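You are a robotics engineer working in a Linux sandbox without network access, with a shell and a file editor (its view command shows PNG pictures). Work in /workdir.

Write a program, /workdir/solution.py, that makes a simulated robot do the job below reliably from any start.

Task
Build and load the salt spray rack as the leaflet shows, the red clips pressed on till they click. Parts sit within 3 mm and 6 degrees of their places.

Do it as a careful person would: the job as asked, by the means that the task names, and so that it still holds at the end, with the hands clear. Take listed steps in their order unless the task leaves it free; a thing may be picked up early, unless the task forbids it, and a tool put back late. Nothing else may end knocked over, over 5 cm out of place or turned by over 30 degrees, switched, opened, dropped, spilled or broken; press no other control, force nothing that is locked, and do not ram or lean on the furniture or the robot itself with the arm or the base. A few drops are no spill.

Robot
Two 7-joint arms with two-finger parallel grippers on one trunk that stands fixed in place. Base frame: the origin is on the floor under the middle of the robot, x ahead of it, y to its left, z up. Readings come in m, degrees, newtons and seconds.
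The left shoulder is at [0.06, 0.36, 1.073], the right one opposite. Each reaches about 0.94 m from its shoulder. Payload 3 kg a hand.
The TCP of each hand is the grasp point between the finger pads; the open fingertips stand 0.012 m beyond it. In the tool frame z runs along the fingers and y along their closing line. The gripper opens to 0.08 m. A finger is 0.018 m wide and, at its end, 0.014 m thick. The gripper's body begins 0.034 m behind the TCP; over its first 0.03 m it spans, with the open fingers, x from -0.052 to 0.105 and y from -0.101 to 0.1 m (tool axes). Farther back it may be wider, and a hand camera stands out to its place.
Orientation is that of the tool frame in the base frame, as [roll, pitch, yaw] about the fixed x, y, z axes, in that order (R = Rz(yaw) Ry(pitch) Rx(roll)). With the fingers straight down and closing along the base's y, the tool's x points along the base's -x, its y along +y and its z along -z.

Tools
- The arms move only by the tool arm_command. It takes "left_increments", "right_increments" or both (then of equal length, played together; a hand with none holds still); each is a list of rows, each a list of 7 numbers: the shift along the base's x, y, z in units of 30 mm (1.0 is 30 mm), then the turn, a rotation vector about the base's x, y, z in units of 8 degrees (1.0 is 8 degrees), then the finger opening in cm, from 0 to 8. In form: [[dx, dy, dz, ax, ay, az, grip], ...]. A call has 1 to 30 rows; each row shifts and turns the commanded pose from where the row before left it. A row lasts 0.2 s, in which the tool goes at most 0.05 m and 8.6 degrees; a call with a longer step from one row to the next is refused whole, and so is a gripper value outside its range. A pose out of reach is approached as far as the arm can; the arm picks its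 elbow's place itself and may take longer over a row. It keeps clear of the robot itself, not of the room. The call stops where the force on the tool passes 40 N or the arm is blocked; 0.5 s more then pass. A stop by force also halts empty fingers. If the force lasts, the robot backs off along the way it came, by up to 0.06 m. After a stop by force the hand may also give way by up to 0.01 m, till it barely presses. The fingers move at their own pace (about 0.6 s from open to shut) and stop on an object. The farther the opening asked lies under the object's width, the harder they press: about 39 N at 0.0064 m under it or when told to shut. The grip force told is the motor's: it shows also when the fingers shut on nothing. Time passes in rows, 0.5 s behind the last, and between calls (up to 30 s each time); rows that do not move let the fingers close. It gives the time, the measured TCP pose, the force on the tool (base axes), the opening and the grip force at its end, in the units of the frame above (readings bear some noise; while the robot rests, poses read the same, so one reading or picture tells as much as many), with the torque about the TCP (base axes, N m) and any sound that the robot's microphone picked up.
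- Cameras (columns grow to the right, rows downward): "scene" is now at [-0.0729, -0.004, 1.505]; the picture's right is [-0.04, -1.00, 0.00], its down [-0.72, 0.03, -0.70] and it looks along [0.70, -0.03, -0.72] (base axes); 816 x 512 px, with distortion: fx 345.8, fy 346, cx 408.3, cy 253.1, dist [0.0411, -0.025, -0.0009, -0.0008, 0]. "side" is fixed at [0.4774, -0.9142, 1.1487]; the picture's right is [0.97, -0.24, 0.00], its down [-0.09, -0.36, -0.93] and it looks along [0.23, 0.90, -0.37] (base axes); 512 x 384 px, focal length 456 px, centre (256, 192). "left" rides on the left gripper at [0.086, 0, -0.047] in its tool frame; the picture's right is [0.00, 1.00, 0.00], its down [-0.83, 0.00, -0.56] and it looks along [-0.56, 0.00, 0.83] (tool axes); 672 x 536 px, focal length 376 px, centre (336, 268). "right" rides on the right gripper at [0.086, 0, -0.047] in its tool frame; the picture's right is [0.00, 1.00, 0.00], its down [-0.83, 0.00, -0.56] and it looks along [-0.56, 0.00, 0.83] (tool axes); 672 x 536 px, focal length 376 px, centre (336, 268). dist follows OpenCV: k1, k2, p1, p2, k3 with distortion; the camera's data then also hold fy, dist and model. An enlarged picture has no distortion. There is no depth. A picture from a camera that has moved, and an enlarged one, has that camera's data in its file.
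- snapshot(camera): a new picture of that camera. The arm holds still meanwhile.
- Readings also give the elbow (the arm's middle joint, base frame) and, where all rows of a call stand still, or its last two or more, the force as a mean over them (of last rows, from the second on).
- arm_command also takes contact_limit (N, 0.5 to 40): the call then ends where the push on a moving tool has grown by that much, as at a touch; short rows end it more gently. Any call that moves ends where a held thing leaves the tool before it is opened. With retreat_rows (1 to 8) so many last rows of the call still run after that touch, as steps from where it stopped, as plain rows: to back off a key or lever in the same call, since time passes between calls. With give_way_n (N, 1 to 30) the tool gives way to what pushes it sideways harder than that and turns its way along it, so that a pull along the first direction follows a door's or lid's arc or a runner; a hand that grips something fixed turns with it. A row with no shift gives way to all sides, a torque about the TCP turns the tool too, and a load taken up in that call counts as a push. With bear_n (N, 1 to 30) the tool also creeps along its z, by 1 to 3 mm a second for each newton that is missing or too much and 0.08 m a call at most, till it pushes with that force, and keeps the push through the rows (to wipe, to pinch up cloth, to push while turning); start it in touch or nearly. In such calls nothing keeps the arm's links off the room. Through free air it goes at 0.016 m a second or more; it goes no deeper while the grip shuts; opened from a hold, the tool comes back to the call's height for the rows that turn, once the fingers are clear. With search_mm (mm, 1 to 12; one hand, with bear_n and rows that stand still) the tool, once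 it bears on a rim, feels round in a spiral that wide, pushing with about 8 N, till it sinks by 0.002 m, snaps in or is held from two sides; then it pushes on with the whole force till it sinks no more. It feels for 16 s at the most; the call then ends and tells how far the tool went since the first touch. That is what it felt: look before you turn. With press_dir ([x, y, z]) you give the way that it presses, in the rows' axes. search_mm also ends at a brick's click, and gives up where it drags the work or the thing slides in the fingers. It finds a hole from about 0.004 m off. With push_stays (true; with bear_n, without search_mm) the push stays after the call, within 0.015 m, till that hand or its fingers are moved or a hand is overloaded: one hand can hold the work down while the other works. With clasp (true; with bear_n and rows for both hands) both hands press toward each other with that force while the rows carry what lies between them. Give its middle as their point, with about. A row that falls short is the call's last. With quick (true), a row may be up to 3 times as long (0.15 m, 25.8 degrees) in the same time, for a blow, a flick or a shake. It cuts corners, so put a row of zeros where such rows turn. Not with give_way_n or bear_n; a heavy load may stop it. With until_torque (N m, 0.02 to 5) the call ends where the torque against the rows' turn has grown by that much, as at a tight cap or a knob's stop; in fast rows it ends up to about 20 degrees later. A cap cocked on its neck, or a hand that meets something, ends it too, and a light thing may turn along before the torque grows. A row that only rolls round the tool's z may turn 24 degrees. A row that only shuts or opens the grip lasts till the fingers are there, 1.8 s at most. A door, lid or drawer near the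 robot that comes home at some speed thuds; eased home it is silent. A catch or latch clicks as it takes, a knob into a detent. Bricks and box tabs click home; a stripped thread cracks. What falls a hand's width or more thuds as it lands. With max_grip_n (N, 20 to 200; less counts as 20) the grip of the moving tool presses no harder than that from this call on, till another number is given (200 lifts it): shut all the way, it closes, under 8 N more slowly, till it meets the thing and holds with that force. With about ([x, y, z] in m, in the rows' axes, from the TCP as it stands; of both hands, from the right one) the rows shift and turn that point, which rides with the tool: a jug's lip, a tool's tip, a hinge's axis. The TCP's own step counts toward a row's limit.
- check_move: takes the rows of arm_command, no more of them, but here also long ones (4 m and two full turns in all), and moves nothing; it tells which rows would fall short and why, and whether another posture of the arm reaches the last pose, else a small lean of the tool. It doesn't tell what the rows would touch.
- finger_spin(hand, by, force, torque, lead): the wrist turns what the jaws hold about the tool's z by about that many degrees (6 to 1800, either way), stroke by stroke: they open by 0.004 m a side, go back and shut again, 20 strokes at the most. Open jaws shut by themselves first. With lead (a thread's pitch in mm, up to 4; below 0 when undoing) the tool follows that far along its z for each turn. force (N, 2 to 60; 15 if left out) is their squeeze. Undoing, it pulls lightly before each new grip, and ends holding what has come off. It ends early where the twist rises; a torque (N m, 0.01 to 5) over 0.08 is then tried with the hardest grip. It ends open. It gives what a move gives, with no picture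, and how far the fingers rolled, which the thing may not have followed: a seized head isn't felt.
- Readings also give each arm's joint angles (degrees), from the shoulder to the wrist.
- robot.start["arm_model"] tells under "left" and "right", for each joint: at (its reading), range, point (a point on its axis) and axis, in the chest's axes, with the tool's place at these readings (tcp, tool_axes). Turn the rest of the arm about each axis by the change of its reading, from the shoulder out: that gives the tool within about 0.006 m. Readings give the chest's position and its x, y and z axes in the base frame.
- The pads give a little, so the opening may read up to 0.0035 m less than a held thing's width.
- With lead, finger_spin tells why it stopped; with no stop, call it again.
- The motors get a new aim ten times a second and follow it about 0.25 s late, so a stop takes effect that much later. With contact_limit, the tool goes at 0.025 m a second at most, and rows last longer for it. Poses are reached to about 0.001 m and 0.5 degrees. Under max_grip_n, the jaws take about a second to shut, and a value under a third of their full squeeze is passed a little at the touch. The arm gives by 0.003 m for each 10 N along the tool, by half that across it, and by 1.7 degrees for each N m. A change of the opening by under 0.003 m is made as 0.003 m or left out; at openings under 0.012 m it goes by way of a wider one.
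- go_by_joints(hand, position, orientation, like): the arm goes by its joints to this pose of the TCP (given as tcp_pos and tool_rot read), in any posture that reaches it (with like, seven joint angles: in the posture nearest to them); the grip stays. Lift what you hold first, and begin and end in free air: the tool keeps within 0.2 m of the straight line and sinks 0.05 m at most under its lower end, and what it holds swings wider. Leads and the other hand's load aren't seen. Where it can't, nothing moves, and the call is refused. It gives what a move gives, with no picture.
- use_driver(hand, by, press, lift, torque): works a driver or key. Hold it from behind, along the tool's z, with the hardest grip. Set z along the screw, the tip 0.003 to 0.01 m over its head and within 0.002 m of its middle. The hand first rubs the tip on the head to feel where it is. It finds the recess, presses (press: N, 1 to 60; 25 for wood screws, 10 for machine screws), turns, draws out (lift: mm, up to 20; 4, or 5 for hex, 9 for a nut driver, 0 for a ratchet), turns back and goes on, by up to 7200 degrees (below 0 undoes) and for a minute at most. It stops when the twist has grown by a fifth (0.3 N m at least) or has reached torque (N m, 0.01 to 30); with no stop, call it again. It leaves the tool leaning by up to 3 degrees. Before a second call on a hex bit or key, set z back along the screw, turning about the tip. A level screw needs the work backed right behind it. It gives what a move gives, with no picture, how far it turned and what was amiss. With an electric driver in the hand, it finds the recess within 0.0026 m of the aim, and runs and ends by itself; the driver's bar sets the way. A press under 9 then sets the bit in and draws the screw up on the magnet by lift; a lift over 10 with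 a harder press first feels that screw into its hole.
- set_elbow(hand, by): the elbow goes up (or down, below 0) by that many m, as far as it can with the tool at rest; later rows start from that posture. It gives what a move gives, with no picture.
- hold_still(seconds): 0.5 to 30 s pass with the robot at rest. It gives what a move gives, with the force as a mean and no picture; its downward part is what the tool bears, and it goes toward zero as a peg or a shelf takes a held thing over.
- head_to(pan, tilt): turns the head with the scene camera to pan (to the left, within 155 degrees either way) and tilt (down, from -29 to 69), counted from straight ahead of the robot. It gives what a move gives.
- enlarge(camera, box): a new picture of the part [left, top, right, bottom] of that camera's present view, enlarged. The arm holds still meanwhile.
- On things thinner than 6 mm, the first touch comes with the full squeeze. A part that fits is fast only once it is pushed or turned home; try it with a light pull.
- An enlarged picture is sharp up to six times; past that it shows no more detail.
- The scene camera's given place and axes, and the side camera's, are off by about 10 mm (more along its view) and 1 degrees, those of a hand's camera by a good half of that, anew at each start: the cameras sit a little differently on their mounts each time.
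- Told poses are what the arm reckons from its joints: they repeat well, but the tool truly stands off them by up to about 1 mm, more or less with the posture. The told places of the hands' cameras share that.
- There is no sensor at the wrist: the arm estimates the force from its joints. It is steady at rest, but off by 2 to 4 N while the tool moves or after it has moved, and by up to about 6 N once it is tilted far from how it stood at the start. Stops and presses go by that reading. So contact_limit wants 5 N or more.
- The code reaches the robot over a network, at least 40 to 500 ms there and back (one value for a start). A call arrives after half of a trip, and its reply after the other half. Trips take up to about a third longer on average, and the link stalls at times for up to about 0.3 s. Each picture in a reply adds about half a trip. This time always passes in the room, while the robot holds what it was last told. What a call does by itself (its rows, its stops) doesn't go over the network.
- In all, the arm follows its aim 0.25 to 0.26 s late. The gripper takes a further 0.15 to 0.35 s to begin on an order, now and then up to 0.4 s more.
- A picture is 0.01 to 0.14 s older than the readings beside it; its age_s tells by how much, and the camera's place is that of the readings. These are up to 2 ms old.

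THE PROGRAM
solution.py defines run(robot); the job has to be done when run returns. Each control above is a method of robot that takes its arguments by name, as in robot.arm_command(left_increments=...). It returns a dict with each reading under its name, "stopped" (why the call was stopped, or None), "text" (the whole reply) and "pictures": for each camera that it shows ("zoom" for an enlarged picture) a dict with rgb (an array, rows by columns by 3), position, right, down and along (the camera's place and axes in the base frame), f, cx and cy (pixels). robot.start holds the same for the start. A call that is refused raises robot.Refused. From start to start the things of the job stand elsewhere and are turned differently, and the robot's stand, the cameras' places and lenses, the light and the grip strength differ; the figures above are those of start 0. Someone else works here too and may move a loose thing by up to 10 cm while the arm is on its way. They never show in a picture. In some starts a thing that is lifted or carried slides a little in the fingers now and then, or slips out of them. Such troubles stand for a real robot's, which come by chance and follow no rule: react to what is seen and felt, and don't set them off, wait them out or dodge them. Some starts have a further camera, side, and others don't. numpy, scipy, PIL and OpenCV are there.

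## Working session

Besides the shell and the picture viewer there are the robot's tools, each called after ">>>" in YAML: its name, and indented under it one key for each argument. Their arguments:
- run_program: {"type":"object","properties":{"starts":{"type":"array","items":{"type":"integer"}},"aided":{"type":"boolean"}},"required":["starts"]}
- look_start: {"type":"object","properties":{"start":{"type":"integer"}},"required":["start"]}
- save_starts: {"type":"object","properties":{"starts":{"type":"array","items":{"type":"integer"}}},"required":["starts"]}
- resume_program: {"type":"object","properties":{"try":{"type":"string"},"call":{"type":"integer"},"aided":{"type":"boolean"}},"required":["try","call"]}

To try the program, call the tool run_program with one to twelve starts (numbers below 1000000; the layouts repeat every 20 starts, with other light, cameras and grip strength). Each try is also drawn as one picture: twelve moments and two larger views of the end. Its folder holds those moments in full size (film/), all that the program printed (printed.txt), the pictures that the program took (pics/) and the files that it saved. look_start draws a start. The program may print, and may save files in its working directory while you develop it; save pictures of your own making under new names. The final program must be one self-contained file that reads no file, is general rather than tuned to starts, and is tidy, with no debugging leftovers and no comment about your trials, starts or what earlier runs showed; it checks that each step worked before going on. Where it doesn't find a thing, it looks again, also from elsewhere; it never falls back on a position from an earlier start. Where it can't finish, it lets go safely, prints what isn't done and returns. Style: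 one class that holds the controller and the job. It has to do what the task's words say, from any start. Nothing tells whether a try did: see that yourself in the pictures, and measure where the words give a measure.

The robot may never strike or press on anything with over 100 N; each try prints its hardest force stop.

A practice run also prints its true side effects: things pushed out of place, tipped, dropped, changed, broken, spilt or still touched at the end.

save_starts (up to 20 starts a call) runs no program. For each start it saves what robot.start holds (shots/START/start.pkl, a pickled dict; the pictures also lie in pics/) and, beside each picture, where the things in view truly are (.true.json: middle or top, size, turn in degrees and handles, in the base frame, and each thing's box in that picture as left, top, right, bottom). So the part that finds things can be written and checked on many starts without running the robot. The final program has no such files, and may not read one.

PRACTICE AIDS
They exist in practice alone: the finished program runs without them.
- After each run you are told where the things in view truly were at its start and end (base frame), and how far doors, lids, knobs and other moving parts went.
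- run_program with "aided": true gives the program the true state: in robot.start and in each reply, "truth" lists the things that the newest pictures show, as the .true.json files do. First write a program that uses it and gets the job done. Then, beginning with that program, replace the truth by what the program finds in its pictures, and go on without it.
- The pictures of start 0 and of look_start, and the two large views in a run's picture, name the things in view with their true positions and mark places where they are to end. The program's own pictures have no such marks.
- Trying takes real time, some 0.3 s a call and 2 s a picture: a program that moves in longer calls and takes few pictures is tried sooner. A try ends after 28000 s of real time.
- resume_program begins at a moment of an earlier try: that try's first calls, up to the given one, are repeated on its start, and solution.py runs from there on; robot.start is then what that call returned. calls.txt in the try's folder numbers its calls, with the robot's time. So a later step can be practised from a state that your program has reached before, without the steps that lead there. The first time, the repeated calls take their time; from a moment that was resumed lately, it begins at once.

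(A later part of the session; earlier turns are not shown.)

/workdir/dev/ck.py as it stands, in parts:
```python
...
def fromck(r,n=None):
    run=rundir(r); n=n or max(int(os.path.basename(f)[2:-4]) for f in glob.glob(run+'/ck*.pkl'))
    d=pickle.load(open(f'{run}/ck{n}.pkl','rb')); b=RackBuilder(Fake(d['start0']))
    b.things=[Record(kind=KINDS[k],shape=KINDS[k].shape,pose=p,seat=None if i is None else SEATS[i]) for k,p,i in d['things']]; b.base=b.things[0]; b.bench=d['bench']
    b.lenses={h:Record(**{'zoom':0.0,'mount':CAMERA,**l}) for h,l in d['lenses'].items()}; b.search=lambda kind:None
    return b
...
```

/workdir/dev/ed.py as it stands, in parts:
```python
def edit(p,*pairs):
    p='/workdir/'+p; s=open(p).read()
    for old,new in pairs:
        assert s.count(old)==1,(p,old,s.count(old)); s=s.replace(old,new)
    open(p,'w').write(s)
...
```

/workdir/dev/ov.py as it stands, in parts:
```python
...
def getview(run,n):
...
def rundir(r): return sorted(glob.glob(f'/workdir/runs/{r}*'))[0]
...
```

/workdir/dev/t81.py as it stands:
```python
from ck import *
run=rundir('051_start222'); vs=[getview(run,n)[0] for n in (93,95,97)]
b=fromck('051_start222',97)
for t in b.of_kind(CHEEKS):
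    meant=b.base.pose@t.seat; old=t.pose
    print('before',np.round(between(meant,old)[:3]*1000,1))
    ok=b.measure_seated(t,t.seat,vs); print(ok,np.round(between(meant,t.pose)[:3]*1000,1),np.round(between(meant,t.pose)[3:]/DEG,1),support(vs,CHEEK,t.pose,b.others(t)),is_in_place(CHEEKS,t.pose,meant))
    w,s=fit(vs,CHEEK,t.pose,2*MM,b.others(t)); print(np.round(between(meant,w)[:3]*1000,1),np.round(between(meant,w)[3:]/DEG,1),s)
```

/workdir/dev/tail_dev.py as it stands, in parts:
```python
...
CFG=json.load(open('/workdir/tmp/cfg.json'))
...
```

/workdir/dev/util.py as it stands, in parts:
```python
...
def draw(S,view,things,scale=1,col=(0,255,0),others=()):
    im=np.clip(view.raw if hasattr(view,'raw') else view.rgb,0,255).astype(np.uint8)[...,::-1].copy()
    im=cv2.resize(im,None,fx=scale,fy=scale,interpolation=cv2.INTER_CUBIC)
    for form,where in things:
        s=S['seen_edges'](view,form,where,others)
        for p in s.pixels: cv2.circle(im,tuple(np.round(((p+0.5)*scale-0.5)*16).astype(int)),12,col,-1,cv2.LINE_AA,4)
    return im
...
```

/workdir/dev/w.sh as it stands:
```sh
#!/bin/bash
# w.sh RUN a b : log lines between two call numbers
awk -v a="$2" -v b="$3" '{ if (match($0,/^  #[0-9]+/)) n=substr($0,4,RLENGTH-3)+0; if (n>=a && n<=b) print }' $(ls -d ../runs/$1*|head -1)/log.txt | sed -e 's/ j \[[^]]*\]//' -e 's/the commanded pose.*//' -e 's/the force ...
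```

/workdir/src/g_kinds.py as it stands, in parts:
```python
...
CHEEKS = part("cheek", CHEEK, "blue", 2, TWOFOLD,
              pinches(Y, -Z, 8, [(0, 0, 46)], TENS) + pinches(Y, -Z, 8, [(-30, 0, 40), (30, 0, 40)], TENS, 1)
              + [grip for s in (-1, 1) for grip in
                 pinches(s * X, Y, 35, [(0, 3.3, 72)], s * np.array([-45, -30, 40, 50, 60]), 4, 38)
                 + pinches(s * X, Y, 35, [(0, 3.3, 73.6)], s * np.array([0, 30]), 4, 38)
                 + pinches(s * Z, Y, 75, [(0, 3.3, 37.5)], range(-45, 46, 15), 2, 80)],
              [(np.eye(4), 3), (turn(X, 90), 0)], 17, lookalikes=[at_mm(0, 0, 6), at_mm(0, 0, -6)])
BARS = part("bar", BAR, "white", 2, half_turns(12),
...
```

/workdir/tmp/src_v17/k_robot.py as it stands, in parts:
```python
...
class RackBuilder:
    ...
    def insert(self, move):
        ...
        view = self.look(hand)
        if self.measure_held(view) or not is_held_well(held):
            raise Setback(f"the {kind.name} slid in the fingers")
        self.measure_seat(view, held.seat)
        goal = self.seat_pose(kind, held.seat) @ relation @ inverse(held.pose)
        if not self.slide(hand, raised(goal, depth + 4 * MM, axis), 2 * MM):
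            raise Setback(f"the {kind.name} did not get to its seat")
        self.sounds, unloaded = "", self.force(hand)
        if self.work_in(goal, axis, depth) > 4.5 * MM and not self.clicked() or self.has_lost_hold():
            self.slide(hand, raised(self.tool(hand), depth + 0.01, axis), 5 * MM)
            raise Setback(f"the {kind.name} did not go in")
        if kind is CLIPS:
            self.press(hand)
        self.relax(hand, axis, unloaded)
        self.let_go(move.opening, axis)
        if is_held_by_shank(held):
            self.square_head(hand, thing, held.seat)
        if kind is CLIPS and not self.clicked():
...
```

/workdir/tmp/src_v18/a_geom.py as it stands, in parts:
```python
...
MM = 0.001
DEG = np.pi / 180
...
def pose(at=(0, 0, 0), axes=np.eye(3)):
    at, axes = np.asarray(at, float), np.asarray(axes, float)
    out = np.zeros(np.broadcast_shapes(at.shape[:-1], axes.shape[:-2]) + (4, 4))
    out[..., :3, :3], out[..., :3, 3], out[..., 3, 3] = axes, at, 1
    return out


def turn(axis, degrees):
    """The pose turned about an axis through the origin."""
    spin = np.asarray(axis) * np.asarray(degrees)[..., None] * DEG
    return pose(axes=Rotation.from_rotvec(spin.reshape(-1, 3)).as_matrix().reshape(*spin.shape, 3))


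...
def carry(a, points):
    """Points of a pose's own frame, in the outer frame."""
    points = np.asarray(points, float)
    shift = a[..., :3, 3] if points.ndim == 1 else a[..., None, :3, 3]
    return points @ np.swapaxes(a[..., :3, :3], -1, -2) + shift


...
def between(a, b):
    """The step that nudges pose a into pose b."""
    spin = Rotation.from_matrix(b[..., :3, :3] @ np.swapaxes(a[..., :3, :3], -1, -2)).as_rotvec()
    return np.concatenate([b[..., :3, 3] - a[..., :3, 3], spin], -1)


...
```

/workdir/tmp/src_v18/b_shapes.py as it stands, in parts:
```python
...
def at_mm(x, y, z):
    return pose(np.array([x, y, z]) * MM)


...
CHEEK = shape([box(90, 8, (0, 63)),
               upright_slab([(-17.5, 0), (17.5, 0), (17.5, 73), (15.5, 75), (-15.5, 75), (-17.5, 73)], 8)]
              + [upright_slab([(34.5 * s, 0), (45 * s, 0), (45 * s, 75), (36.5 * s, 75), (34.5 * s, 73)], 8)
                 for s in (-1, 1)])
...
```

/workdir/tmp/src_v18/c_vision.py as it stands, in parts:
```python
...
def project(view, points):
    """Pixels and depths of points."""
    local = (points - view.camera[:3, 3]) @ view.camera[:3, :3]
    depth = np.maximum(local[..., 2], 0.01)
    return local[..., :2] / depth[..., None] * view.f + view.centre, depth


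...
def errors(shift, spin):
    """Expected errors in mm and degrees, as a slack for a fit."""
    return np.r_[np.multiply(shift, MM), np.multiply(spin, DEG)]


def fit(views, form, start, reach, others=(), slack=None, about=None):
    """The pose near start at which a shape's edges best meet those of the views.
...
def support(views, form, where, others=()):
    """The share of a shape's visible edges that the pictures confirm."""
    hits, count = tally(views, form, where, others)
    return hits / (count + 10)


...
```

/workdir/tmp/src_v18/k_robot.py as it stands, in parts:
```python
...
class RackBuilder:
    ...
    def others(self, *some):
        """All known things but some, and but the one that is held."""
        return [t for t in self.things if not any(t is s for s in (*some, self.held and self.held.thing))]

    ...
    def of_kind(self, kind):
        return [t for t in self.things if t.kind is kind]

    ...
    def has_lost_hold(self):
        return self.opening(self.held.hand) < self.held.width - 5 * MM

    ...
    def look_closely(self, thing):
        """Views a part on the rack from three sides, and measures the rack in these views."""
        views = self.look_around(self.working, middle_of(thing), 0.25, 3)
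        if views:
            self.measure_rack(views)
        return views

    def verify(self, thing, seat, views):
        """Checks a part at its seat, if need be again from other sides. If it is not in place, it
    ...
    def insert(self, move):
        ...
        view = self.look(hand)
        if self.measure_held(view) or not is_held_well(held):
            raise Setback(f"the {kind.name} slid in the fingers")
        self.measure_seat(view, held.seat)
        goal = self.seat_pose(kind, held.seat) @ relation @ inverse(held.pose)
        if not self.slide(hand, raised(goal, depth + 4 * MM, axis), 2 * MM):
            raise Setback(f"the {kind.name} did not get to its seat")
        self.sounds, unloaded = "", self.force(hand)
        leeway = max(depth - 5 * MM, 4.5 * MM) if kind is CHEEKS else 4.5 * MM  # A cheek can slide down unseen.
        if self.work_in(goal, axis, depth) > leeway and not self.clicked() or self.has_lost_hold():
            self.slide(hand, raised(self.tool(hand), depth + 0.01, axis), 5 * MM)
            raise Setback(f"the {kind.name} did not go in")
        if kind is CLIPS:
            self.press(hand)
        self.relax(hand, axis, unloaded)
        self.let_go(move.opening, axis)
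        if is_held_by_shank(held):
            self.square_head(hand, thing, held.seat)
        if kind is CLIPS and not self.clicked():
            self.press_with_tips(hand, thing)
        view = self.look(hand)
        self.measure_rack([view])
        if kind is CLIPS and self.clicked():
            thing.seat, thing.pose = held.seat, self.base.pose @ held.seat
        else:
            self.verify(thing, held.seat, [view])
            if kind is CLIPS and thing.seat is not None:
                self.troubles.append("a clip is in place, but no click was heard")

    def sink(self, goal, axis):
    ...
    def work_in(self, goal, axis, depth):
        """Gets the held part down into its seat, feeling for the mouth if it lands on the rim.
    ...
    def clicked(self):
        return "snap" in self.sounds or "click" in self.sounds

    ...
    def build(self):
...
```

```bash
cd /workdir/dev && ./w.sh 051_start218 195 220 | cut -c1-240 | head -60; cat tail_dev.py
```

```text
  #195 518s l n=4  pos [0.8172, -0.0157, 0.8702] F [-0.6, 0.2, -1.1] op 0.0234 gf 0.0 |   
  #196 look l off [0.  0.2 0.1] [ 0.   0.  -0.1]
   base base share 0.84 moved [-0.7 -0.4  0.4] [ 0. -0.  0.]
CHECKPOINT 196
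TAKE left clip cost 23.4 lean 40 give 4 lift 0.6 open 19 at [0.752 0.336 0.756]
  #197 530s l n=29  pos [0.7524, 0.3355, 0.8285] F [-1.9, -0.4, -1.0] op 0.0186 gf 0.1 |   
  #198 532s l n=6  pos [0.7522, 0.3354, 0.7855] F [-2.0, -0.8, -0.7] op 0.0186 gf 0.1 |   
  #199 look l off [-0.1  0.4  0.2] [ 0.   0.1 -0.1]
   confirm clip share 0.93 moved [-0.5  0.   0.6] [ 1.4 -0.3 -0.1]
  #200 535s l n=8 cl7 pos [0.7521, 0.335, 0.7568] F [-0.8, 0.1, -1.7] op 0.0186 gf 0.1 |   
  #201 537s l n=1 {'max_grip_n': 200} pos [0.752, 0.335, 0.7569] F [-1.0, 0.2, -1.1] op 0.0102 gf 43.0 |   
  #202 540s l n=11  pos [0.7515, 0.3347, 0.8066] F [-0.9, -0.4, -2.1] op 0.0102 gf 42.7 |   
  #203 look l off [-0.4  0.3  0.4] [0.1 0.1 0. ]
   held clip share 0.92 moved [0.1 0.3 0.7] [ 2.6 -1.2  0. ]
PUT  park cost 19.2 lean 50 give 0 lift 0.0 open 19 at [ 0.63  -0.056  0.81 ]
  #204 547s l n=8  pos [0.7519, 0.3353, 1.0124] F [-2.4, -0.2, -1.8] op 0.0102 gf 42.9 |   
  #205 549s l n=30  pos [0.7635, 0.3259, 1.0123] F [-1.9, 1.0, -1.2] op 0.0102 gf 42.7 |   
   crossed miss 539 mm
  #206 551s l n=30  pos [0.7658, 0.3225, 1.0102] F [-1.7, 1.3, -1.6] op 0.0102 gf 42.9 |   
   crossed miss 537 mm
SETBACK #206 the arm does not get there
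  #207 553s l n=5  pos [0.7646, 0.3226, 1.0182] F [-0.7, 0.9, -2.2] op 0.0102 gf 42.9 |   
PUT  park cost 19.3 lean 50 give 0 lift 0.0 open 19 at [ 0.63  -0.116  0.81 ]
  #208 559s l n=29  pos [0.7693, 0.3163, 1.0173] F [-2.0, 0.0, -1.0] op 0.0102 gf 43.3 |   
   crossed miss 582 mm
  #209 561s l n=29  pos [0.7742, 0.3098, 1.0162] F [-2.2, 0.5, -0.7] op 0.0102 gf 42.2 |   
   crossed miss 579 mm
SETBACK #209 the arm does not get there
  #210 562s l n=5  pos [0.7729, 0.3095, 1.0229] F [-2.9, 0.5, -1.3] op 0.0102 gf 42.3 |   
PUT  park cost 20.3 lean 50 give 0 lift 0.0 open 19 at [0.63  0.004 0.81 ]
  #211 568s l n=29  pos [0.7757, 0.3074, 1.0227] F [-2.5, 0.0, -0.7] op 0.0102 gf 43.1 |   
   crossed miss 497 mm
  #212 570s l n=28  pos [0.7778, 0.3045, 1.0213] F [-1.9, 0.9, -0.8] op 0.0102 gf 43.0 |   
   crossed miss 494 mm
SETBACK #212 the arm does not get there
  #213 572s l n=5  pos [0.7771, 0.3048, 1.0292] F [-2.3, 0.6, -2.1] op 0.0102 gf 43.1 |   
PUT  park cost 21.6 lean 50 give 0 lift 0.0 open 19 at [ 0.629 -0.201  0.81 ]
  #214 578s l n=30  pos [0.7779, 0.3015, 1.0284] F [-2.2, 0.5, -0.8] op 0.0102 gf 43.2 |   
  #215 580s l n=6  pos [0.7316, 0.2578, 1.0213] F [-1.8, -0.1, -0.4] op 0.0102 gf 43.0 |   
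   crossed miss 588 mm
  #216 589s l n=30  pos [0.6688, -0.184, 0.8803] F [-1.6, 1.8, -1.2] op 0.0102 gf 43.2 |   
  #217 590s l n=4  pos [0.6293, -0.2019, 0.8813] F [-0.5, 2.0, -0.5] op 0.0102 gf 42.9 |   
  #218 592s l n=6  pos [0.63, -0.2013, 0.8294] F [0.2, 0.7, 1.0] op 0.0102 gf 43.0 |   
  #219 look l off [-0.1  0.2  0.2] [ 0.1  0.1 -0.1]
   held clip share 0.92 moved [-0.3  0.  -0.2] [-0.   0.3  0.5]
  #220 596s l n=9 cl6 pos [0.6297, -0.2016, 0.8115] F [0.0, 1.3, 3.6] op 0.0102 gf 43.3 |   
import pickle, time, os, json, traceback
CFG=json.load(open('/workdir/tmp/cfg.json'))
KINDS={k.name:k for k in BOARDS+CLUTTER+PARTS+[RACK_BASE]}
SEATS=[s for step in STEPS for _,s in step]
LOG=open('log.txt','w')
def log(*a,show=False):
    print(*a,file=LOG,flush=True)
    if show: print(*a)
def fmt(d): return '%s %s'%(np.round(d[:3]*1000,1),np.round(d[3:]/DEG,1))
class Wrap:
    def __init__(s,robot,n=0): s.r=robot; s.n=n; s.start=robot.start; s.Refused=robot.Refused; s.pic=None; s.truth=None
    def __getattr__(s,name):
        f=getattr(s.r,name)
        def call(**k):
            r=f(**k); s.n+=1
            if r.get('truth'): s.truth=r['truth']
            if name=='enlarge': s.pic=r['pictures']['zoom']
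            else:
                h='left' if 'left_increments' in k or k.get('hand')=='left' else 'right'
                extra=[l for l in r['text'].split('\n') if not l.startswith(('left_','right_','left ','right ','time','chest','head'))]
                log('  #%d %.0fs %s %s n=%d %s'%(s.n,r['time'],name[:5],h[0],len(k.get(h+'_increments',[])),{a:b for a,b in k.items() if 'incre' not in a} or ''),'pos',r[h+'_tcp_pos'],'F',r[h+'_wrist_force'],'op',r[h+'_opening'],'gf',r[h+'_grasp_force'],'j',np.round(r[h+'_joint angles']).astype(int).tolist(),'|',(r['stopped'] or '')[:110],r.get('heard',''),' '.join(e for e in extra if 'stop' not in e and 'heard' not in e)[:300])
            return r
        return call
class Dev(RackBuilder):
    def snap(s):
        return dict(things=[(t.kind.name,t.pose,None if t.seat is None else [i for i,q in enumerate(SEATS) if q is t.seat][0]) for t in s.things if hasattr(t,'kind')],
            lenses={h:dict(vars(l)) for h,l in s.lenses.items()},offsets=dict(s.offsets),jaws=dict(s.jaws),working=s.working,bench=s.bench,sizes=s.sizes,last_seen=dict(s.last_seen),
            homes=s.homes,held=s.held and s.held.pose,n=s.robot.n,start0=s.start0)
    def unsnap(s,d):
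        s.things=[Record(kind=KINDS[n],shape=KINDS[n].shape,pose=p,seat=None if i is None else SEATS[i]) for n,p,i in d['things']]; s.base=s.things[0]
        s.lenses={h:Record(**{'zoom':0.0,'mount':CAMERA,**l}) for h,l in d['lenses'].items()}
        for k in('offsets','jaws','working','bench','sizes','last_seen'): setattr(s,k,d[k])
        s.homes=d.get('homes') or {b.kind.name:middle_of(b) for b in s.boards()}
    def checkpoint(s):
        pickle.dump(s.snap(),open('ck%d.pkl'%s.robot.n,'wb')); log('CHECKPOINT',s.robot.n)
    def look(s,hand,points=None):
        v=super().look(hand,points); v.n=s.robot.n
        d=s.snap(); d.pop('start0'); pic=dict(s.robot.pic); rgb=pic.pop('rgb')
        cv2.imwrite('v%d.png'%v.n,rgb[...,::-1])
        pickle.dump(dict(d,pic=pic,hand=hand,fingers=[f.pose for f in v.fingers],truth=s.robot.truth),open('v%d.pkl'%v.n,'wb'))
        log('  #%d look %s off %s'%(v.n,hand[0],fmt(s.offsets[hand])))
        return v
    def note(s,what,*a):
        if what=='recheck':
            if a[3]<0.6 or a[0].kind.fixture: log('   recheck %s share %.2f moved %s'%(a[0].kind.name,a[3],fmt(between(a[0].pose,a[2]))))
        elif what in('confirm','held','base','host','sits'):
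            t,v,where,share=a[:4]; ref=a[4] if len(a)>4 else t.pose; c=pose((t.shape.low+t.shape.high)/2)
            log('   %s %s share %.2f moved %s'%(what,t.kind.name,share,fmt(between(ref@c,where@c))))
            pickle.dump((what,t.kind.name,where),open('v%d.fits'%v.n,'ab'))
        elif what in('take','put'):
            m=a[0]
            if what=='take' and m.act.__name__=='drag':
                log('DRAG',m.hand[0],m.thing.kind.name,'cost %.0f'%m.cost,np.round(m.tool[:3,3],3),np.round(m.stroke*1000),'l%.0f'%(norm(lean_and_twist(m.tool)[0])/DEG)); return
            log(what.upper(),m and '%s %s cost %.1f lean %.0f give %s lift %.1f open %.0f at %s'%(getattr(m,'hand',''),m.thing.kind.name if what=='take' else 'seat' if m.seated else 'park',m.cost,norm(lean_and_twist(m.tool)[0])/DEG,m.give,m.lift*1000,m.opening*1000,np.round(m.tool[:3,3],3)))
        elif what=='crossed':
            if a[1]>0.003: log('   crossed miss %.0f mm'%(a[1]*1000),show=a[1]>0.008)
        elif what=='inserted': log('   inserted short %.1f miss %s'%(a[0]*1000,fmt(a[1])))
        else: log(what.upper(),'#%d'%s.robot.n,*a,show=True)
    luck=None; carrying=False
    def put(s):
        s.carrying=True
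        try: super().put()
        finally: s.carrying=False
    def cross(s,hand,goal,opening=None):
        if s.luck is None: s.luck=np.random.default_rng(int(abs(s.start0['left_tcp_pos'][0])*1e4+s.focals['left']*100)+CFG.get('seed',0)); s.drops={}
        if s.held and s.carrying:
            name=s.held.thing.kind.name; s.carrying=False
            if s.luck.random()<CFG.get('drop',{}).get(name.split()[-1],0)*0.5**s.drops.get(name,0):
                s.drops[name]=s.drops.get(name,0)+1
                route=s.route(hand,goal,0); k=int(s.luck.random()*len(route))
                rows=s.line(s.tool(hand),route[0],0.03)+[p for a,b in zip(route[:k],route[1:k+1]) for p in s.line(a,b,0.04)]
                s.drive(hand,rows+rows[-1:]); s.set_jaws(hand,min(0.08,s.opening(hand)+0.008)); s.drive(hand,[s.tool(hand)]*2); s.set_jaws(hand,0)
                log('DROPPED',name,np.round(s.tool(hand)[:3,3],3),'op',s.opening(hand),show=True)
                raise Setback('test drop')
        return super().cross(hand,goal,opening)
    def survey(s):
        if s.base is None:
            super().survey(); log('survey done, missing',[k.name for k in KINDS.values() if s.missing(k)],show=True); log('zoom',[round(l.zoom*100,2) for l in s.lenses.values()],fmt(between(np.eye(4),s.base.pose)))
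    def choose(s,seats):
        s.checkpoint()
        if len(s.seated())>=CFG.get('stop',99): raise Stuck('stop')
        return super().choose(seats)
    def do_step(s,step):
        if [i for i,q in enumerate(STEPS) if q is step][0] not in CFG.get('skip',[]): super().do_step(step)
    def inspect(s):
        s.checkpoint()
        return super().inspect() or bool(CFG.get('skip'))
def run(robot):
    t0=time.time()
    ck=CFG.get('resume') and 'arm_model' not in robot.start or CFG.get('force')
    if ck:
        d=pickle.load(open(CFG['resume'],'rb')); w=Wrap(robot,d['n']); w.start=d['start0']
        b=Dev(w); b.start0=d['start0']; b.unsnap(d); b.homes={k:v+np.array(CFG.get('homes',{}).get(k,0)) for k,v in b.homes.items()}; b.state=robot.start if 'left_tcp_pos' in robot.start else w.hold_still(seconds=0.5)
    else:
        b=Dev(Wrap(robot)); b.start0={k:v for k,v in robot.start.items() if k!='pictures'}
        b.start0['pictures']={k:dict(rgb=np.zeros(p['rgb'].shape[:2]+(0,)),f=p['f']) for k,p in robot.start['pictures'].items()}
    try: b.build()
    except Stuck as e: log('STUCK',e,show=True)
    except Exception: log(traceback.format_exc(),show=True)
    b.finish()
    if b.troubles: log(b.troubles,show=True)
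    log('seated %d of 15, calls %d, sim %.0f s, real %.0f s'%(sum(t.seat is not None for t in b.things if hasattr(t,'seat')),b.robot.n,b.state['time'],time.time()-t0),show=True)
```

```bash
cd /workdir/dev && python - <<'E'
from ed import edit
edit('src/k_robot.py',
("""        leeway = max(depth - 5 * MM, 4.5 * MM) if kind is CHEEKS else 4.5 * MM  # A cheek can slide down unseen.
        if self.work_in(goal, axis, depth) > leeway and not self.clicked() or self.has_lost_hold():
""","""        if self.work_in(goal, axis, depth) > 4.5 * MM and not self.clicked() or self.has_lost_hold():
"""),
("""            thing.seat, thing.pose = held.seat, self.base.pose @ held.seat
        else:
            self.verify(thing, held.seat, [view])
""","""            thing.seat, thing.pose = held.seat, self.base.pose @ held.seat
        elif kind is CHEEKS:  # Its height hardly shows from above.
            self.verify(thing, held.seat, self.look_closely(thing) or [view])
        else:
            self.verify(thing, held.seat, [view])
"""))
edit('src/g_kinds.py',
("""17, lookalikes=[at_mm(0, 0, 6), at_mm(0, 0, -6)])""","""17, lookalikes=[at_mm(0, 0, 6), at_mm(0, 0, -6)],
              perches=[at_mm(0, 0, z) for z in (5, 9, 13, 17)])"""))
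E
cat build.py; cat p1.py | head -30; python build.py tail_dev; OMP_NUM_THREADS=1 python t81.py
```

```text
import sys,glob,re
src=''.join(open(f).read() for f in sorted(glob.glob('/workdir/src/*.py')))
if len(sys.argv)==1:
    src=src.replace("    def note(self, *args):\n        pass\n\n","")
    src=re.sub(r"(?m)^ *self\.note\(.*\n","",src).replace(" as setback:",":")
for t in sys.argv[1:]: src+='\n\n'+open(f'/workdir/dev/{t}.py').read()
open('/workdir/solution.py','w').write(src)
from off import *
def light(st):
    d=pickle.load(open(f'/workdir/shots/{st}/start.pkl','rb'))
    b=RackBuilder(Fake(d)); restore(b,st); b.bench=b.base.pose[2,3]
    H=height_map([t for t in b.things if t.kind.fixture],b.bench)
    for t in b.things:
        if not t.kind.fixture: t.pose=settled(t.kind,t.pose,H)
    return b
def desc(p):
    return 'c%.0f l%.0f%s%s'%(p.cost,norm(lean_and_twist(p.tool)[0])/DEG,' give%s'%p.give if p.give else '',' lift%.0f'%(p.lift*1000) if p.lift>0.001 else '')
def fmt(d): return '%s %s'%(np.round(d[:2]*1000),np.round(d[5]/DEG))
def rel(b,p): return '(%d,%d)'%tuple(np.round(carry(inverse(b.base.pose),p)[:2]*1000))
def simulate(b,limit=12,steps=STEPS):
    """plays the job's planning without a robot"""
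    b.search=lambda kind:None
    for step in steps:
        for n in range(4*len(step)+4):
            seats=b.open_seats(step)
            if not seats: break
            t0=time.process_time()
            try: p=b.choose(seats)
            except Stuck as e:
                print('  NO PLAN',e,[np.round(t.pose[:3,3],3) for k,s in seats[:1] for t in b.loose(k)],flush=True)
                k,s=seats[0]
                if not b.loose(k): b.add(k,np.eye(4))
                t=b.loose(k)[0]; t.pose=b.base.pose@s; t.seat=s; continue
            t=p.thing; k=t.kind
            if p.act.__name__=='drag':
                r=come_to_rest(b.room(t),t,p).pose
                print('  DRAG',k.name,p.hand,rel(b,middle_of(t)),'at',rel(b,p.tool[:3,3]),'c%.0f'%p.cost,np.round(p.stroke*1000),fmt(between(t.pose,r)),'l%.0f (%.0fs)'%(norm(lean_and_twist(p.tool)[0])/DEG,time.process_time()-t0),flush=True); t.pose=r; continue
before [0.  0.  3.8]
False [0.1 1.  0.5] [ 0.9  2.3 -0.6] 0.33321504613200853 True
[-2.6  2.4  2.1] [ 2.1  4.9 -0.4] 0.3270003653635367
before [0.5 0.4 0.2]
True [-0.3 -0.2  0.4] [-0.4  0.6  0. ] 0.8235565819861431 True
[-0.5 -0.2  0.4] [-0.4  0.8  0. ] 0.8325666973321065
```

```bash
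cd /workdir/dev && ./w.sh 051_start222 86 112 | cut -c1-200 | head -50; OMP_NUM_THREADS=1 python ov.py 051_start222 56 93 95 97; ls ../runs/051_start222 | head -30 | tr '\n' ' '
```

```text
  #86 189s l n=6  pos [0.7917, -0.0241, 0.8485] F [0.0, 0.7, 0.2] op 0.0252 gf 46.8 |   
  #87 191s l n=8 cl10 pos [0.7922, -0.0237, 0.8352] F [-2.2, 1.4, 6.2] op 0.0252 gf 46.9 |   
   inserted short 3.8 miss [-0.6  0.2 -3.8] [0.7 0.1 0. ]
  #88 193s l n=2  pos [0.7927, -0.0233, 0.8354] F [-2.5, 0.9, 3.3] op 0.0252 gf 46.9 |   
  #89 194s l n=1  pos [0.7914, -0.023, 0.8343] F [-0.2, 0.8, 0.5] op 0.0342 gf 0.0 |   
  #90 196s l n=4  pos [0.7913, -0.0231, 0.8636] F [-0.1, 1.0, 0.4] op 0.0342 gf 0.0 |   
  #91 look l off [-0.1 -0.5  0.5] [ 0.  -0.   0.1]
   base base share 0.68 moved [0.7 0.  0.1] [ 0.  0. -0.]
   sits bar share 0.94 moved [0.9 1.2 5. ] [-2.9 -0.1  0. ]
  #92 201s l n=17  pos [0.809, -0.0187, 0.9931] F [-0.5, 1.7, -0.2] op 0.08 gf 0.1 |   
  #93 look l off [-0.5 -0.7  0.5] [-0.   0.   0.2]
  #94 205s l n=17  pos [0.7471, 0.0028, 0.9825] F [0.7, 2.1, 0.0] op 0.08 gf 0.1 |   
  #95 look l off [-0.3 -0.3 -0.3] [0.  0.1 0.1]
  #96 211s l n=23  pos [0.724, -0.0543, 0.9814] F [-1.2, 1.7, 0.1] op 0.08 gf 0.1 |   
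  #97 look l off [-0.3 -0.1  0.6] [ 0.  -0.1  0.1]
   base base share 0.66 moved [-0.1  0.4  0.1] [-0.   0.   0.1]
   sits bar share 0.91 moved [0.5 1.  4.7] [-2.9 -0.7 -0. ]
CHECKPOINT 97
TAKE right bar cost 0.3 lean 7 give 0 lift 0.0 open 34 at [ 0.792 -0.049  0.836]
  #98 218s l n=23  pos [0.4187, 0.4505, 1.0716] F [0.2, 0.1, -0.1] op 0.08 gf 0.0 |   
  #99 221s go_by r n=0  pos [0.6302, -0.3596, 1.0128] F [-0.4, -1.2, -1.0] op 0.016 gf 0.1 |   
  #100 226s r n=23  pos [0.7915, -0.0494, 0.8728] F [1.2, 0.2, 0.6] op 0.034 gf 0.1 |   
  #101 228s r n=3  pos [0.7922, -0.0494, 0.8669] F [0.4, 0.7, 1.6] op 0.034 gf 0.1 |   
  #102 look r off [-0.6  1.2  0.1] [0.  0.  0.1]
   confirm bar share 0.96 moved [-0.1  0.7  0.2] [ 0.1  0.1 -0. ]
  #103 231s r n=8 cl7 pos [0.7928, -0.0489, 0.8358] F [0.1, 1.7, 0.0] op 0.034 gf 0.1 |   
  #104 232s r n=1 {'max_grip_n': 200} pos [0.7927, -0.0489, 0.836] F [-0.4, 1.6, 0.3] op 0.0252 gf 47.4 |   
  #105 235s r n=11  pos [0.7929, -0.0492, 0.8863] F [-0.1, 2.1, -2.4] op 0.0252 gf 46.8 |   
  #106 look r off [-0.6  1.  -0. ] [0.  0.  0.1]
   held bar share 0.91 moved [0.1 0.1 0. ] [-0.1 -0.2  0.1]
PUT  seat cost 0.2 lean 10 give 0 lift 0.0 open 34 at [ 0.792 -0.05   0.831]
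  #107 238s r n=5  pos [0.7927, -0.0511, 0.8669] F [-0.1, 1.0, 1.0] op 0.0252 gf 47.1 |   
  #108 239s r n=3  pos [0.7926, -0.0506, 0.8546] F [-0.8, 0.3, -0.2] op 0.0252 gf 47.1 |   
  #109 look r off [-0.3  0.8  0.3] [ 0.  -0.   0.1]
   held bar share 0.91 moved [-0.  0.  0.] [ 0.   0.1 -0. ]
   base base share 0.88 moved [-0.4  0.7 -0. ] [-0. -0.  0.]
   host cheek share 0.55 moved [-0.1  0.2  0. ] [-0.1 -0.1  0.2]
   host cheek share 0.87 moved [0.1 0.4 0.2] [-0.1 -0.   0.1]
  #110 241s r n=5  pos [0.7918, -0.0494, 0.8475] F [0.5, 1.1, 0.6] op 0.0252 gf 46.9 |   
  #111 244s r n=8 cl10 pos [0.7924, -0.0492, 0.8356] F [0.9, 1.5, 8.5] op 0.0252 gf 47.0 |   
   inserted short 4.8 miss [-0.6 -0.4 -4.8] [0.3 0.4 0. ]
  #112 246s r n=5  pos [0.7923, -0.0487, 0.8361] F [0.8, 1.7, 4.5] op 0.0252 gf 47.2 |   
calls.txt ck136.pkl ck179.pkl ck253.pkl ck280.pkl ck323.pkl ck39.pkl ck56.pkl ck75.pkl ck97.pkl film film.png log.txt pics printed.txt solution.py v10.pkl v10.png v102.fits v102.pkl v102.png v106.fits v106.pkl v106.png v109.fits v109.pkl v109.png v12.pkl v12.png v129.fits 
```

View /workdir/tmp/a.png

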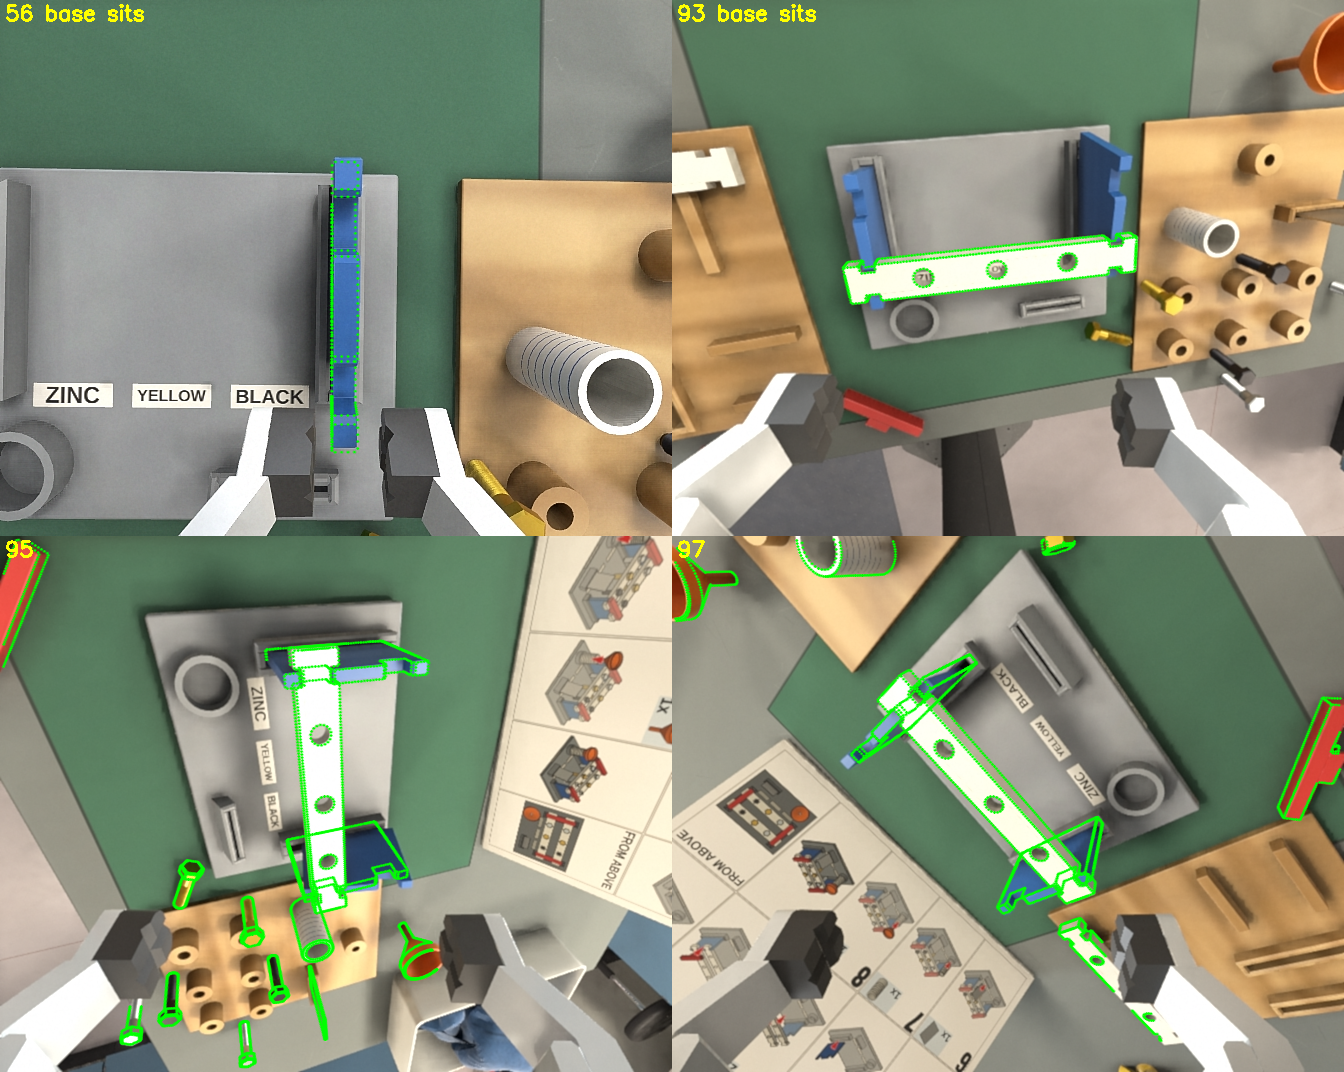

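```bash
cd /workdir/dev && cat > t83.py <<'E'
from ck import *
run=rundir('051_start222'); vs=[getview(run,n)[0] for n in (93,95,97)]
b=fromck('051_start222',97)
t=b.of_kind(CHEEKS)[0]
t=[t for t in b.of_kind(CHEEKS) if t.pose[1,3]<-0.1][0]
meant=b.base.pose@t.seat; oth=b.others(t)
for z in (0,5,7,9,11,13,17):
    s=meant@at_mm(0,0,z)
    w,sh=fit(vs,CHEEK,s,2.5*MM,oth,errors((0.5,0.5,0.5),(0.5,2,0.5)))
    w2,sh2=fit(vs,CHEEK,s,4*MM,oth,errors((1.5,1.5,2),(3,4,1)))
    print(z,round(support(vs,CHEEK,s,oth),2),np.round(between(meant,w)[:3]*1000,1),np.round(between(meant,w)[3:]/DEG,1),round(sh,2),'|',np.round(between(meant,w2)[:3]*1000,1),np.round(between(meant,w2)[3:]/DEG,1),round(sh2,2))
print([ (x.kind.name,np.round(x.pose[:3,3],3)) for x in oth if x.kind.name in('bar','cheek')])
E
OMP_NUM_THREADS=1 python t83.py; grep -i -A30 "truly" ../runs/051_start222/printed.txt | head -5; sed -n 1,30p ov.py
```

```text
0 0.22 [0.3 0.7 0.2] [-0.   0.4 -0.5] 0.3 | [0.7 1.2 0.4] [ 0.7  0.3 -0.5] 0.31
5 0.24 [-0.1  0.7  5.4] [ 0.4  1.4 -0.4] 0.37 | [-1.3  1.4  6.3] [ 0.9  2.3 -0.5] 0.36
7 0.25 [-0.   0.6  7.3] [ 0.2  1.2 -0.5] 0.37 | [0.8 0.9 8.2] [ 0.4  0.7 -0.6] 0.4
9 0.25 [0.1 0.6 9. ] [ 0.1  1.  -0.6] 0.37 | [0.8 0.9 8.5] [ 0.4  0.6 -0.6] 0.4
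11 0.27 [ 0.   0.6 10.9] [-0.1  0.3 -0.7] 0.38 | [ 3.5  0.3 11.7] [-0.3 -2.4 -0.6] 0.44
13 0.26 [ 0.2  0.6 12.8] [-0.2 -0.1 -0.7] 0.39 | [ 3.3  0.4 12.1] [-0.3 -2.3 -0.6] 0.44
17 0.26 [-0.3  0.7 16.3] [-0.3  0.3 -0.4] 0.37 | [-0.3  0.7 14.2] [-0.2  0.6 -0.6] 0.37
[('cheek', array([0.818, 0.036, 0.754])), ('bar', array([0.868, 0.227, 0.758])), ('bar', array([ 0.792, -0.049,  0.821]))]
"""ov.py RUN n1 n2 ... : overlays of logged views"""
from off import *
KINDS={k.name:k for k in BOARDS+CLUTTER+PARTS+[RACK_BASE]}
def getview(run,n):
    while not os.path.exists(f"{run}/v{n}.pkl"): n+=1
    d=pickle.load(open(f'{run}/v{n}.pkl','rb')); rgb=cv2.imread(f'{run}/v{n}.png')[...,::-1].copy()
    v=make_view(dict(d['pic'],rgb=rgb),Record(**{'zoom':0.0,'mount':CAMERA,**d['lenses'][d['hand']]})); v.raw=rgb
    v.fingers=[Record(shape=FINGER,pose=p) for p in d['fingers']]
    things=[Record(kind=KINDS[k],shape=KINDS[k].shape,pose=p,seat=s) for k,p,s in d['things']]
    fits=[]
    if os.path.exists(f'{run}/v{n}.fits'):
        with open(f'{run}/v{n}.fits','rb') as f:
            while True:
                try: fits.append(pickle.load(f))
                except EOFError: break
    return v,d,things,fits
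def rundir(r): return sorted(glob.glob(f'/workdir/runs/{r}*'))[0]
if __name__=='__main__':
    run=rundir(sys.argv[1]); ims=[]
    for n in sys.argv[2:]:
        v,d,things,fits=getview(run,int(n))
        im=draw(S,v,[(KINDS[k].shape,p) for w,k,p in fits if w!='base'] if fits else [(t.shape,t.pose) for t in things if not t.kind.fixture])
        cv2.putText(im,n+' '+' '.join(w for w,_,_ in fits),(5,20),0,0.7,(0,255,255),2); ims.append(im)
    tile(ims,3 if len(ims)>4 else 2,'/workdir/tmp/a.png',0.75 if len(ims)>4 else 1)
```

```bash
cd /workdir/dev && cat >> t83.py <<'E'
import itertools
best=[]
for x,z,ry in itertools.product((-6,0,6,12),(4,10,16),(-8,0,8)):
    s=meant@at_mm(x,0,z)@turn(Y,ry)
    w,sh=fit(vs,CHEEK,s,5*MM,oth)
    best.append((sh,w))
best.sort(key=lambda b:-b[0])
for sh,w in best[:4]: print(round(sh,2),np.round(between(meant,w)[:3]*1000,1),np.round(between(meant,w)[3:]/DEG,1),[round(support([v],CHEEK,w,oth),2) for v in vs])
w=best[0][1]; ims=[]
for v in vs:
    im=draw(S,v,[(CHEEK,w)]); c=project(v,carry(w,(0,0,0.04)))[0].astype(int)
    x0,y0=np.clip(c-100,0,None); ims.append(cv2.resize(im[y0:y0+200,x0:x0+200],(600,600)))
cv2.imwrite('/workdir/tmp/a.png',np.hstack(ims))
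E
OMP_NUM_THREADS=1 python t83.py | tail -4
```

```text
0.85 [13.8 -0.5  9. ] [ -0.5 -11.   -0.5] [np.float64(0.8), np.float64(0.83), np.float64(0.86)]
0.85 [13.9 -0.3  9. ] [ -0.3 -11.1  -0.5] [np.float64(0.78), np.float64(0.82), np.float64(0.85)]
0.85 [13.9 -0.3  9. ] [ -0.3 -11.1  -0.5] [np.float64(0.78), np.float64(0.82), np.float64(0.85)]
0.85 [13.9 -0.4  9. ] [ -0.4 -11.1  -0.5] [np.float64(0.78), np.float64(0.82), np.float64(0.85)]
```

View /workdir/tmp/a.png

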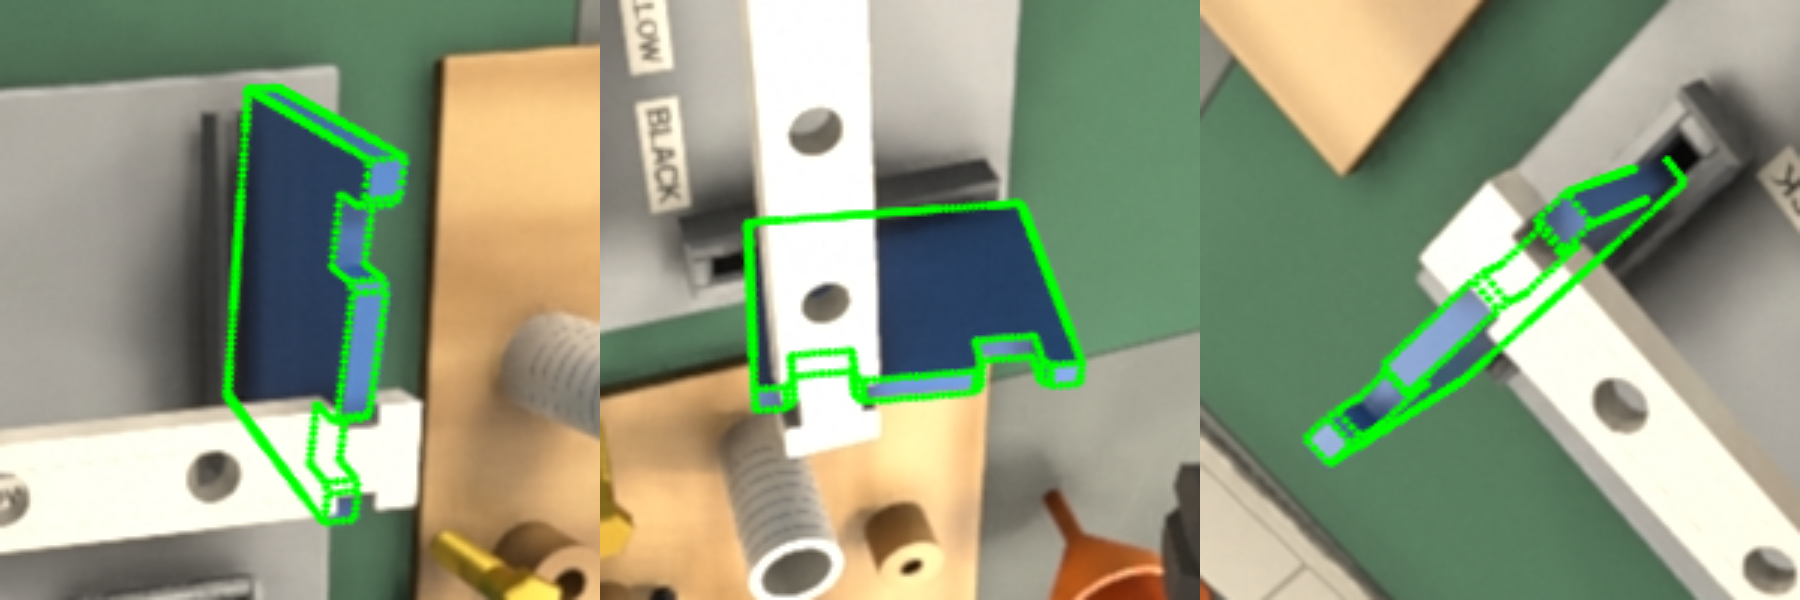

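```bash
cd /workdir/dev && python - <<'E'
from ed import edit
edit('src/g_kinds.py',
("""perches=[at_mm(0, 0, z) for z in (5, 9, 13, 17)])""","""perches=[at_mm(0, 0, 17), *(at_mm(s * x, 0, 9) @ turn(Y, -11 * s) for s in (-1, 1) for x in (5, 10, 15))])"""))
edit('dev/tail_dev.py',
("""    try: b.build()
""","""    try:
        if CFG.get('verify'):
            for t in b.of_kind(CHEEKS):
                if t.seat is not None: b.verify(t,t.seat,b.look_closely(t))
        b.build()
"""))
E
python build.py tail_dev; OMP_NUM_THREADS=1 python t81.py; grep -n "#20[0-9] \|#21[0-6] " ../runs/051_start218/log.txt | cut -c1-200 | grep -v look; sed -n '200,216p' ../runs/051_start218/calls.txt | cut -c1-250
```

```text
before [0.  0.  3.8]
True [14.1 -0.2  8.9] [ -0.2 -11.3  -0.5] 0.8480681074001313 False
[13.9 -0.3  9. ] [ -0.3 -11.1  -0.5] 0.8482982171799027
before [0.5 0.4 0.2]
True [-0.3 -0.2  0.4] [-0.4  0.6  0. ] 0.8235565819861431 True
[-0.5 -0.2  0.4] [-0.4  0.8  0. ] 0.8325666973321065
292:  #200 535s arm_c l n=8 {'contact_limit': 7} pos [0.7521, 0.335, 0.7568] F [-0.8, 0.1, -1.7] op 0.0186 gf 0.1 j [-34, 62, 31, 91, -125, 1, -93] |   
293:  #201 537s arm_c l n=1 {'max_grip_n': 200} pos [0.752, 0.335, 0.7569] F [-1.0, 0.2, -1.1] op 0.0102 gf 43.0 j [-34, 62, 31, 91, -125, 1, -93] |   
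294:  #202 540s arm_c l n=11  pos [0.7515, 0.3347, 0.8066] F [-0.9, -0.4, -2.1] op 0.0102 gf 42.7 j [-30, 53, 25, 95, -116, -3, -95] |   
298:  #204 547s arm_c l n=8  pos [0.7519, 0.3353, 1.0124] F [-2.4, -0.2, -1.8] op 0.0102 gf 42.9 j [1, 34, -10, 80, -143, -33, -42] |   
299:  #205 549s arm_c l n=30  pos [0.7635, 0.3259, 1.0123] F [-1.9, 1.0, -1.2] op 0.0102 gf 42.7 j [-6, 37, 5, 73, -164, -33, -21] |   
301:  #206 551s arm_c l n=30  pos [0.7658, 0.3225, 1.0102] F [-1.7, 1.3, -1.6] op 0.0102 gf 42.9 j [-4, 38, 4, 72, -164, -33, -20] |   
303:SETBACK #206 the arm does not get there
304:  #207 553s arm_c l n=5  pos [0.7646, 0.3226, 1.0182] F [-0.7, 0.9, -2.2] op 0.0102 gf 42.9 j [-4, 37, 4, 73, -164, -33, -20] |   
306:  #208 559s arm_c l n=29  pos [0.7693, 0.3163, 1.0173] F [-2.0, 0.0, -1.0] op 0.0102 gf 43.3 j [-2, 38, 2, 72, -163, -33, -16] |   
308:  #209 561s arm_c l n=29  pos [0.7742, 0.3098, 1.0162] F [-2.2, 0.5, -0.7] op 0.0102 gf 42.2 j [-1, 38, 0, 70, -163, -33, -14] |   
310:SETBACK #209 the arm does not get there
311:  #210 562s arm_c l n=5  pos [0.7729, 0.3095, 1.0229] F [-2.9, 0.5, -1.3] op 0.0102 gf 42.3 j [0, 37, 0, 71, -163, -33, -13] |   
313:  #211 568s arm_c l n=29  pos [0.7757, 0.3074, 1.0227] F [-2.5, 0.0, -0.7] op 0.0102 gf 43.1 j [0, 38, -1, 70, -162, -33, -12] |   
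315:  #212 570s arm_c l n=28  pos [0.7778, 0.3045, 1.0213] F [-1.9, 0.9, -0.8] op 0.0102 gf 43.0 j [1, 39, -2, 69, -162, -33, -10] |   
317:SETBACK #212 the arm does not get there
318:  #213 572s arm_c l n=5  pos [0.7771, 0.3048, 1.0292] F [-2.3, 0.6, -2.1] op 0.0102 gf 43.1 j [1, 38, -2, 70, -162, -33, -10] |   
320:  #214 578s arm_c l n=30  pos [0.7779, 0.3015, 1.0284] F [-2.2, 0.5, -0.8] op 0.0102 gf 43.2 j [2, 38, -3, 69, -162, -33, -8] |   
321:  #215 580s arm_c l n=6  pos [0.7316, 0.2578, 1.0213] F [-1.8, -0.1, -0.4] op 0.0102 gf 43.0 j [31, 21, -27, 103, -151, -2, -9] |   
323:  #216 589s arm_c l n=30  pos [0.6688, -0.184, 0.8803] F [-1.6, 1.8, -1.2] op 0.0102 gf 43.2 j [60, 65, -22, 55, -24, 58, 77] |   
200 535.4 s arm_command
201 536.8 s arm_command
202 539.9 s arm_command
203 540.1 s enlarge
204 547.4 s arm_command
205 549.3 s arm_command
206 551.1 s arm_command
207 552.7 s arm_command
208 559.1 s arm_command
209 560.9 s arm_command
210 562.4 s arm_command
211 568.2 s arm_command
212 570.1 s arm_command
213 571.6 s arm_command
214 578.1 s arm_command
215 580.1 s arm_command
216 588.8 s arm_command
```

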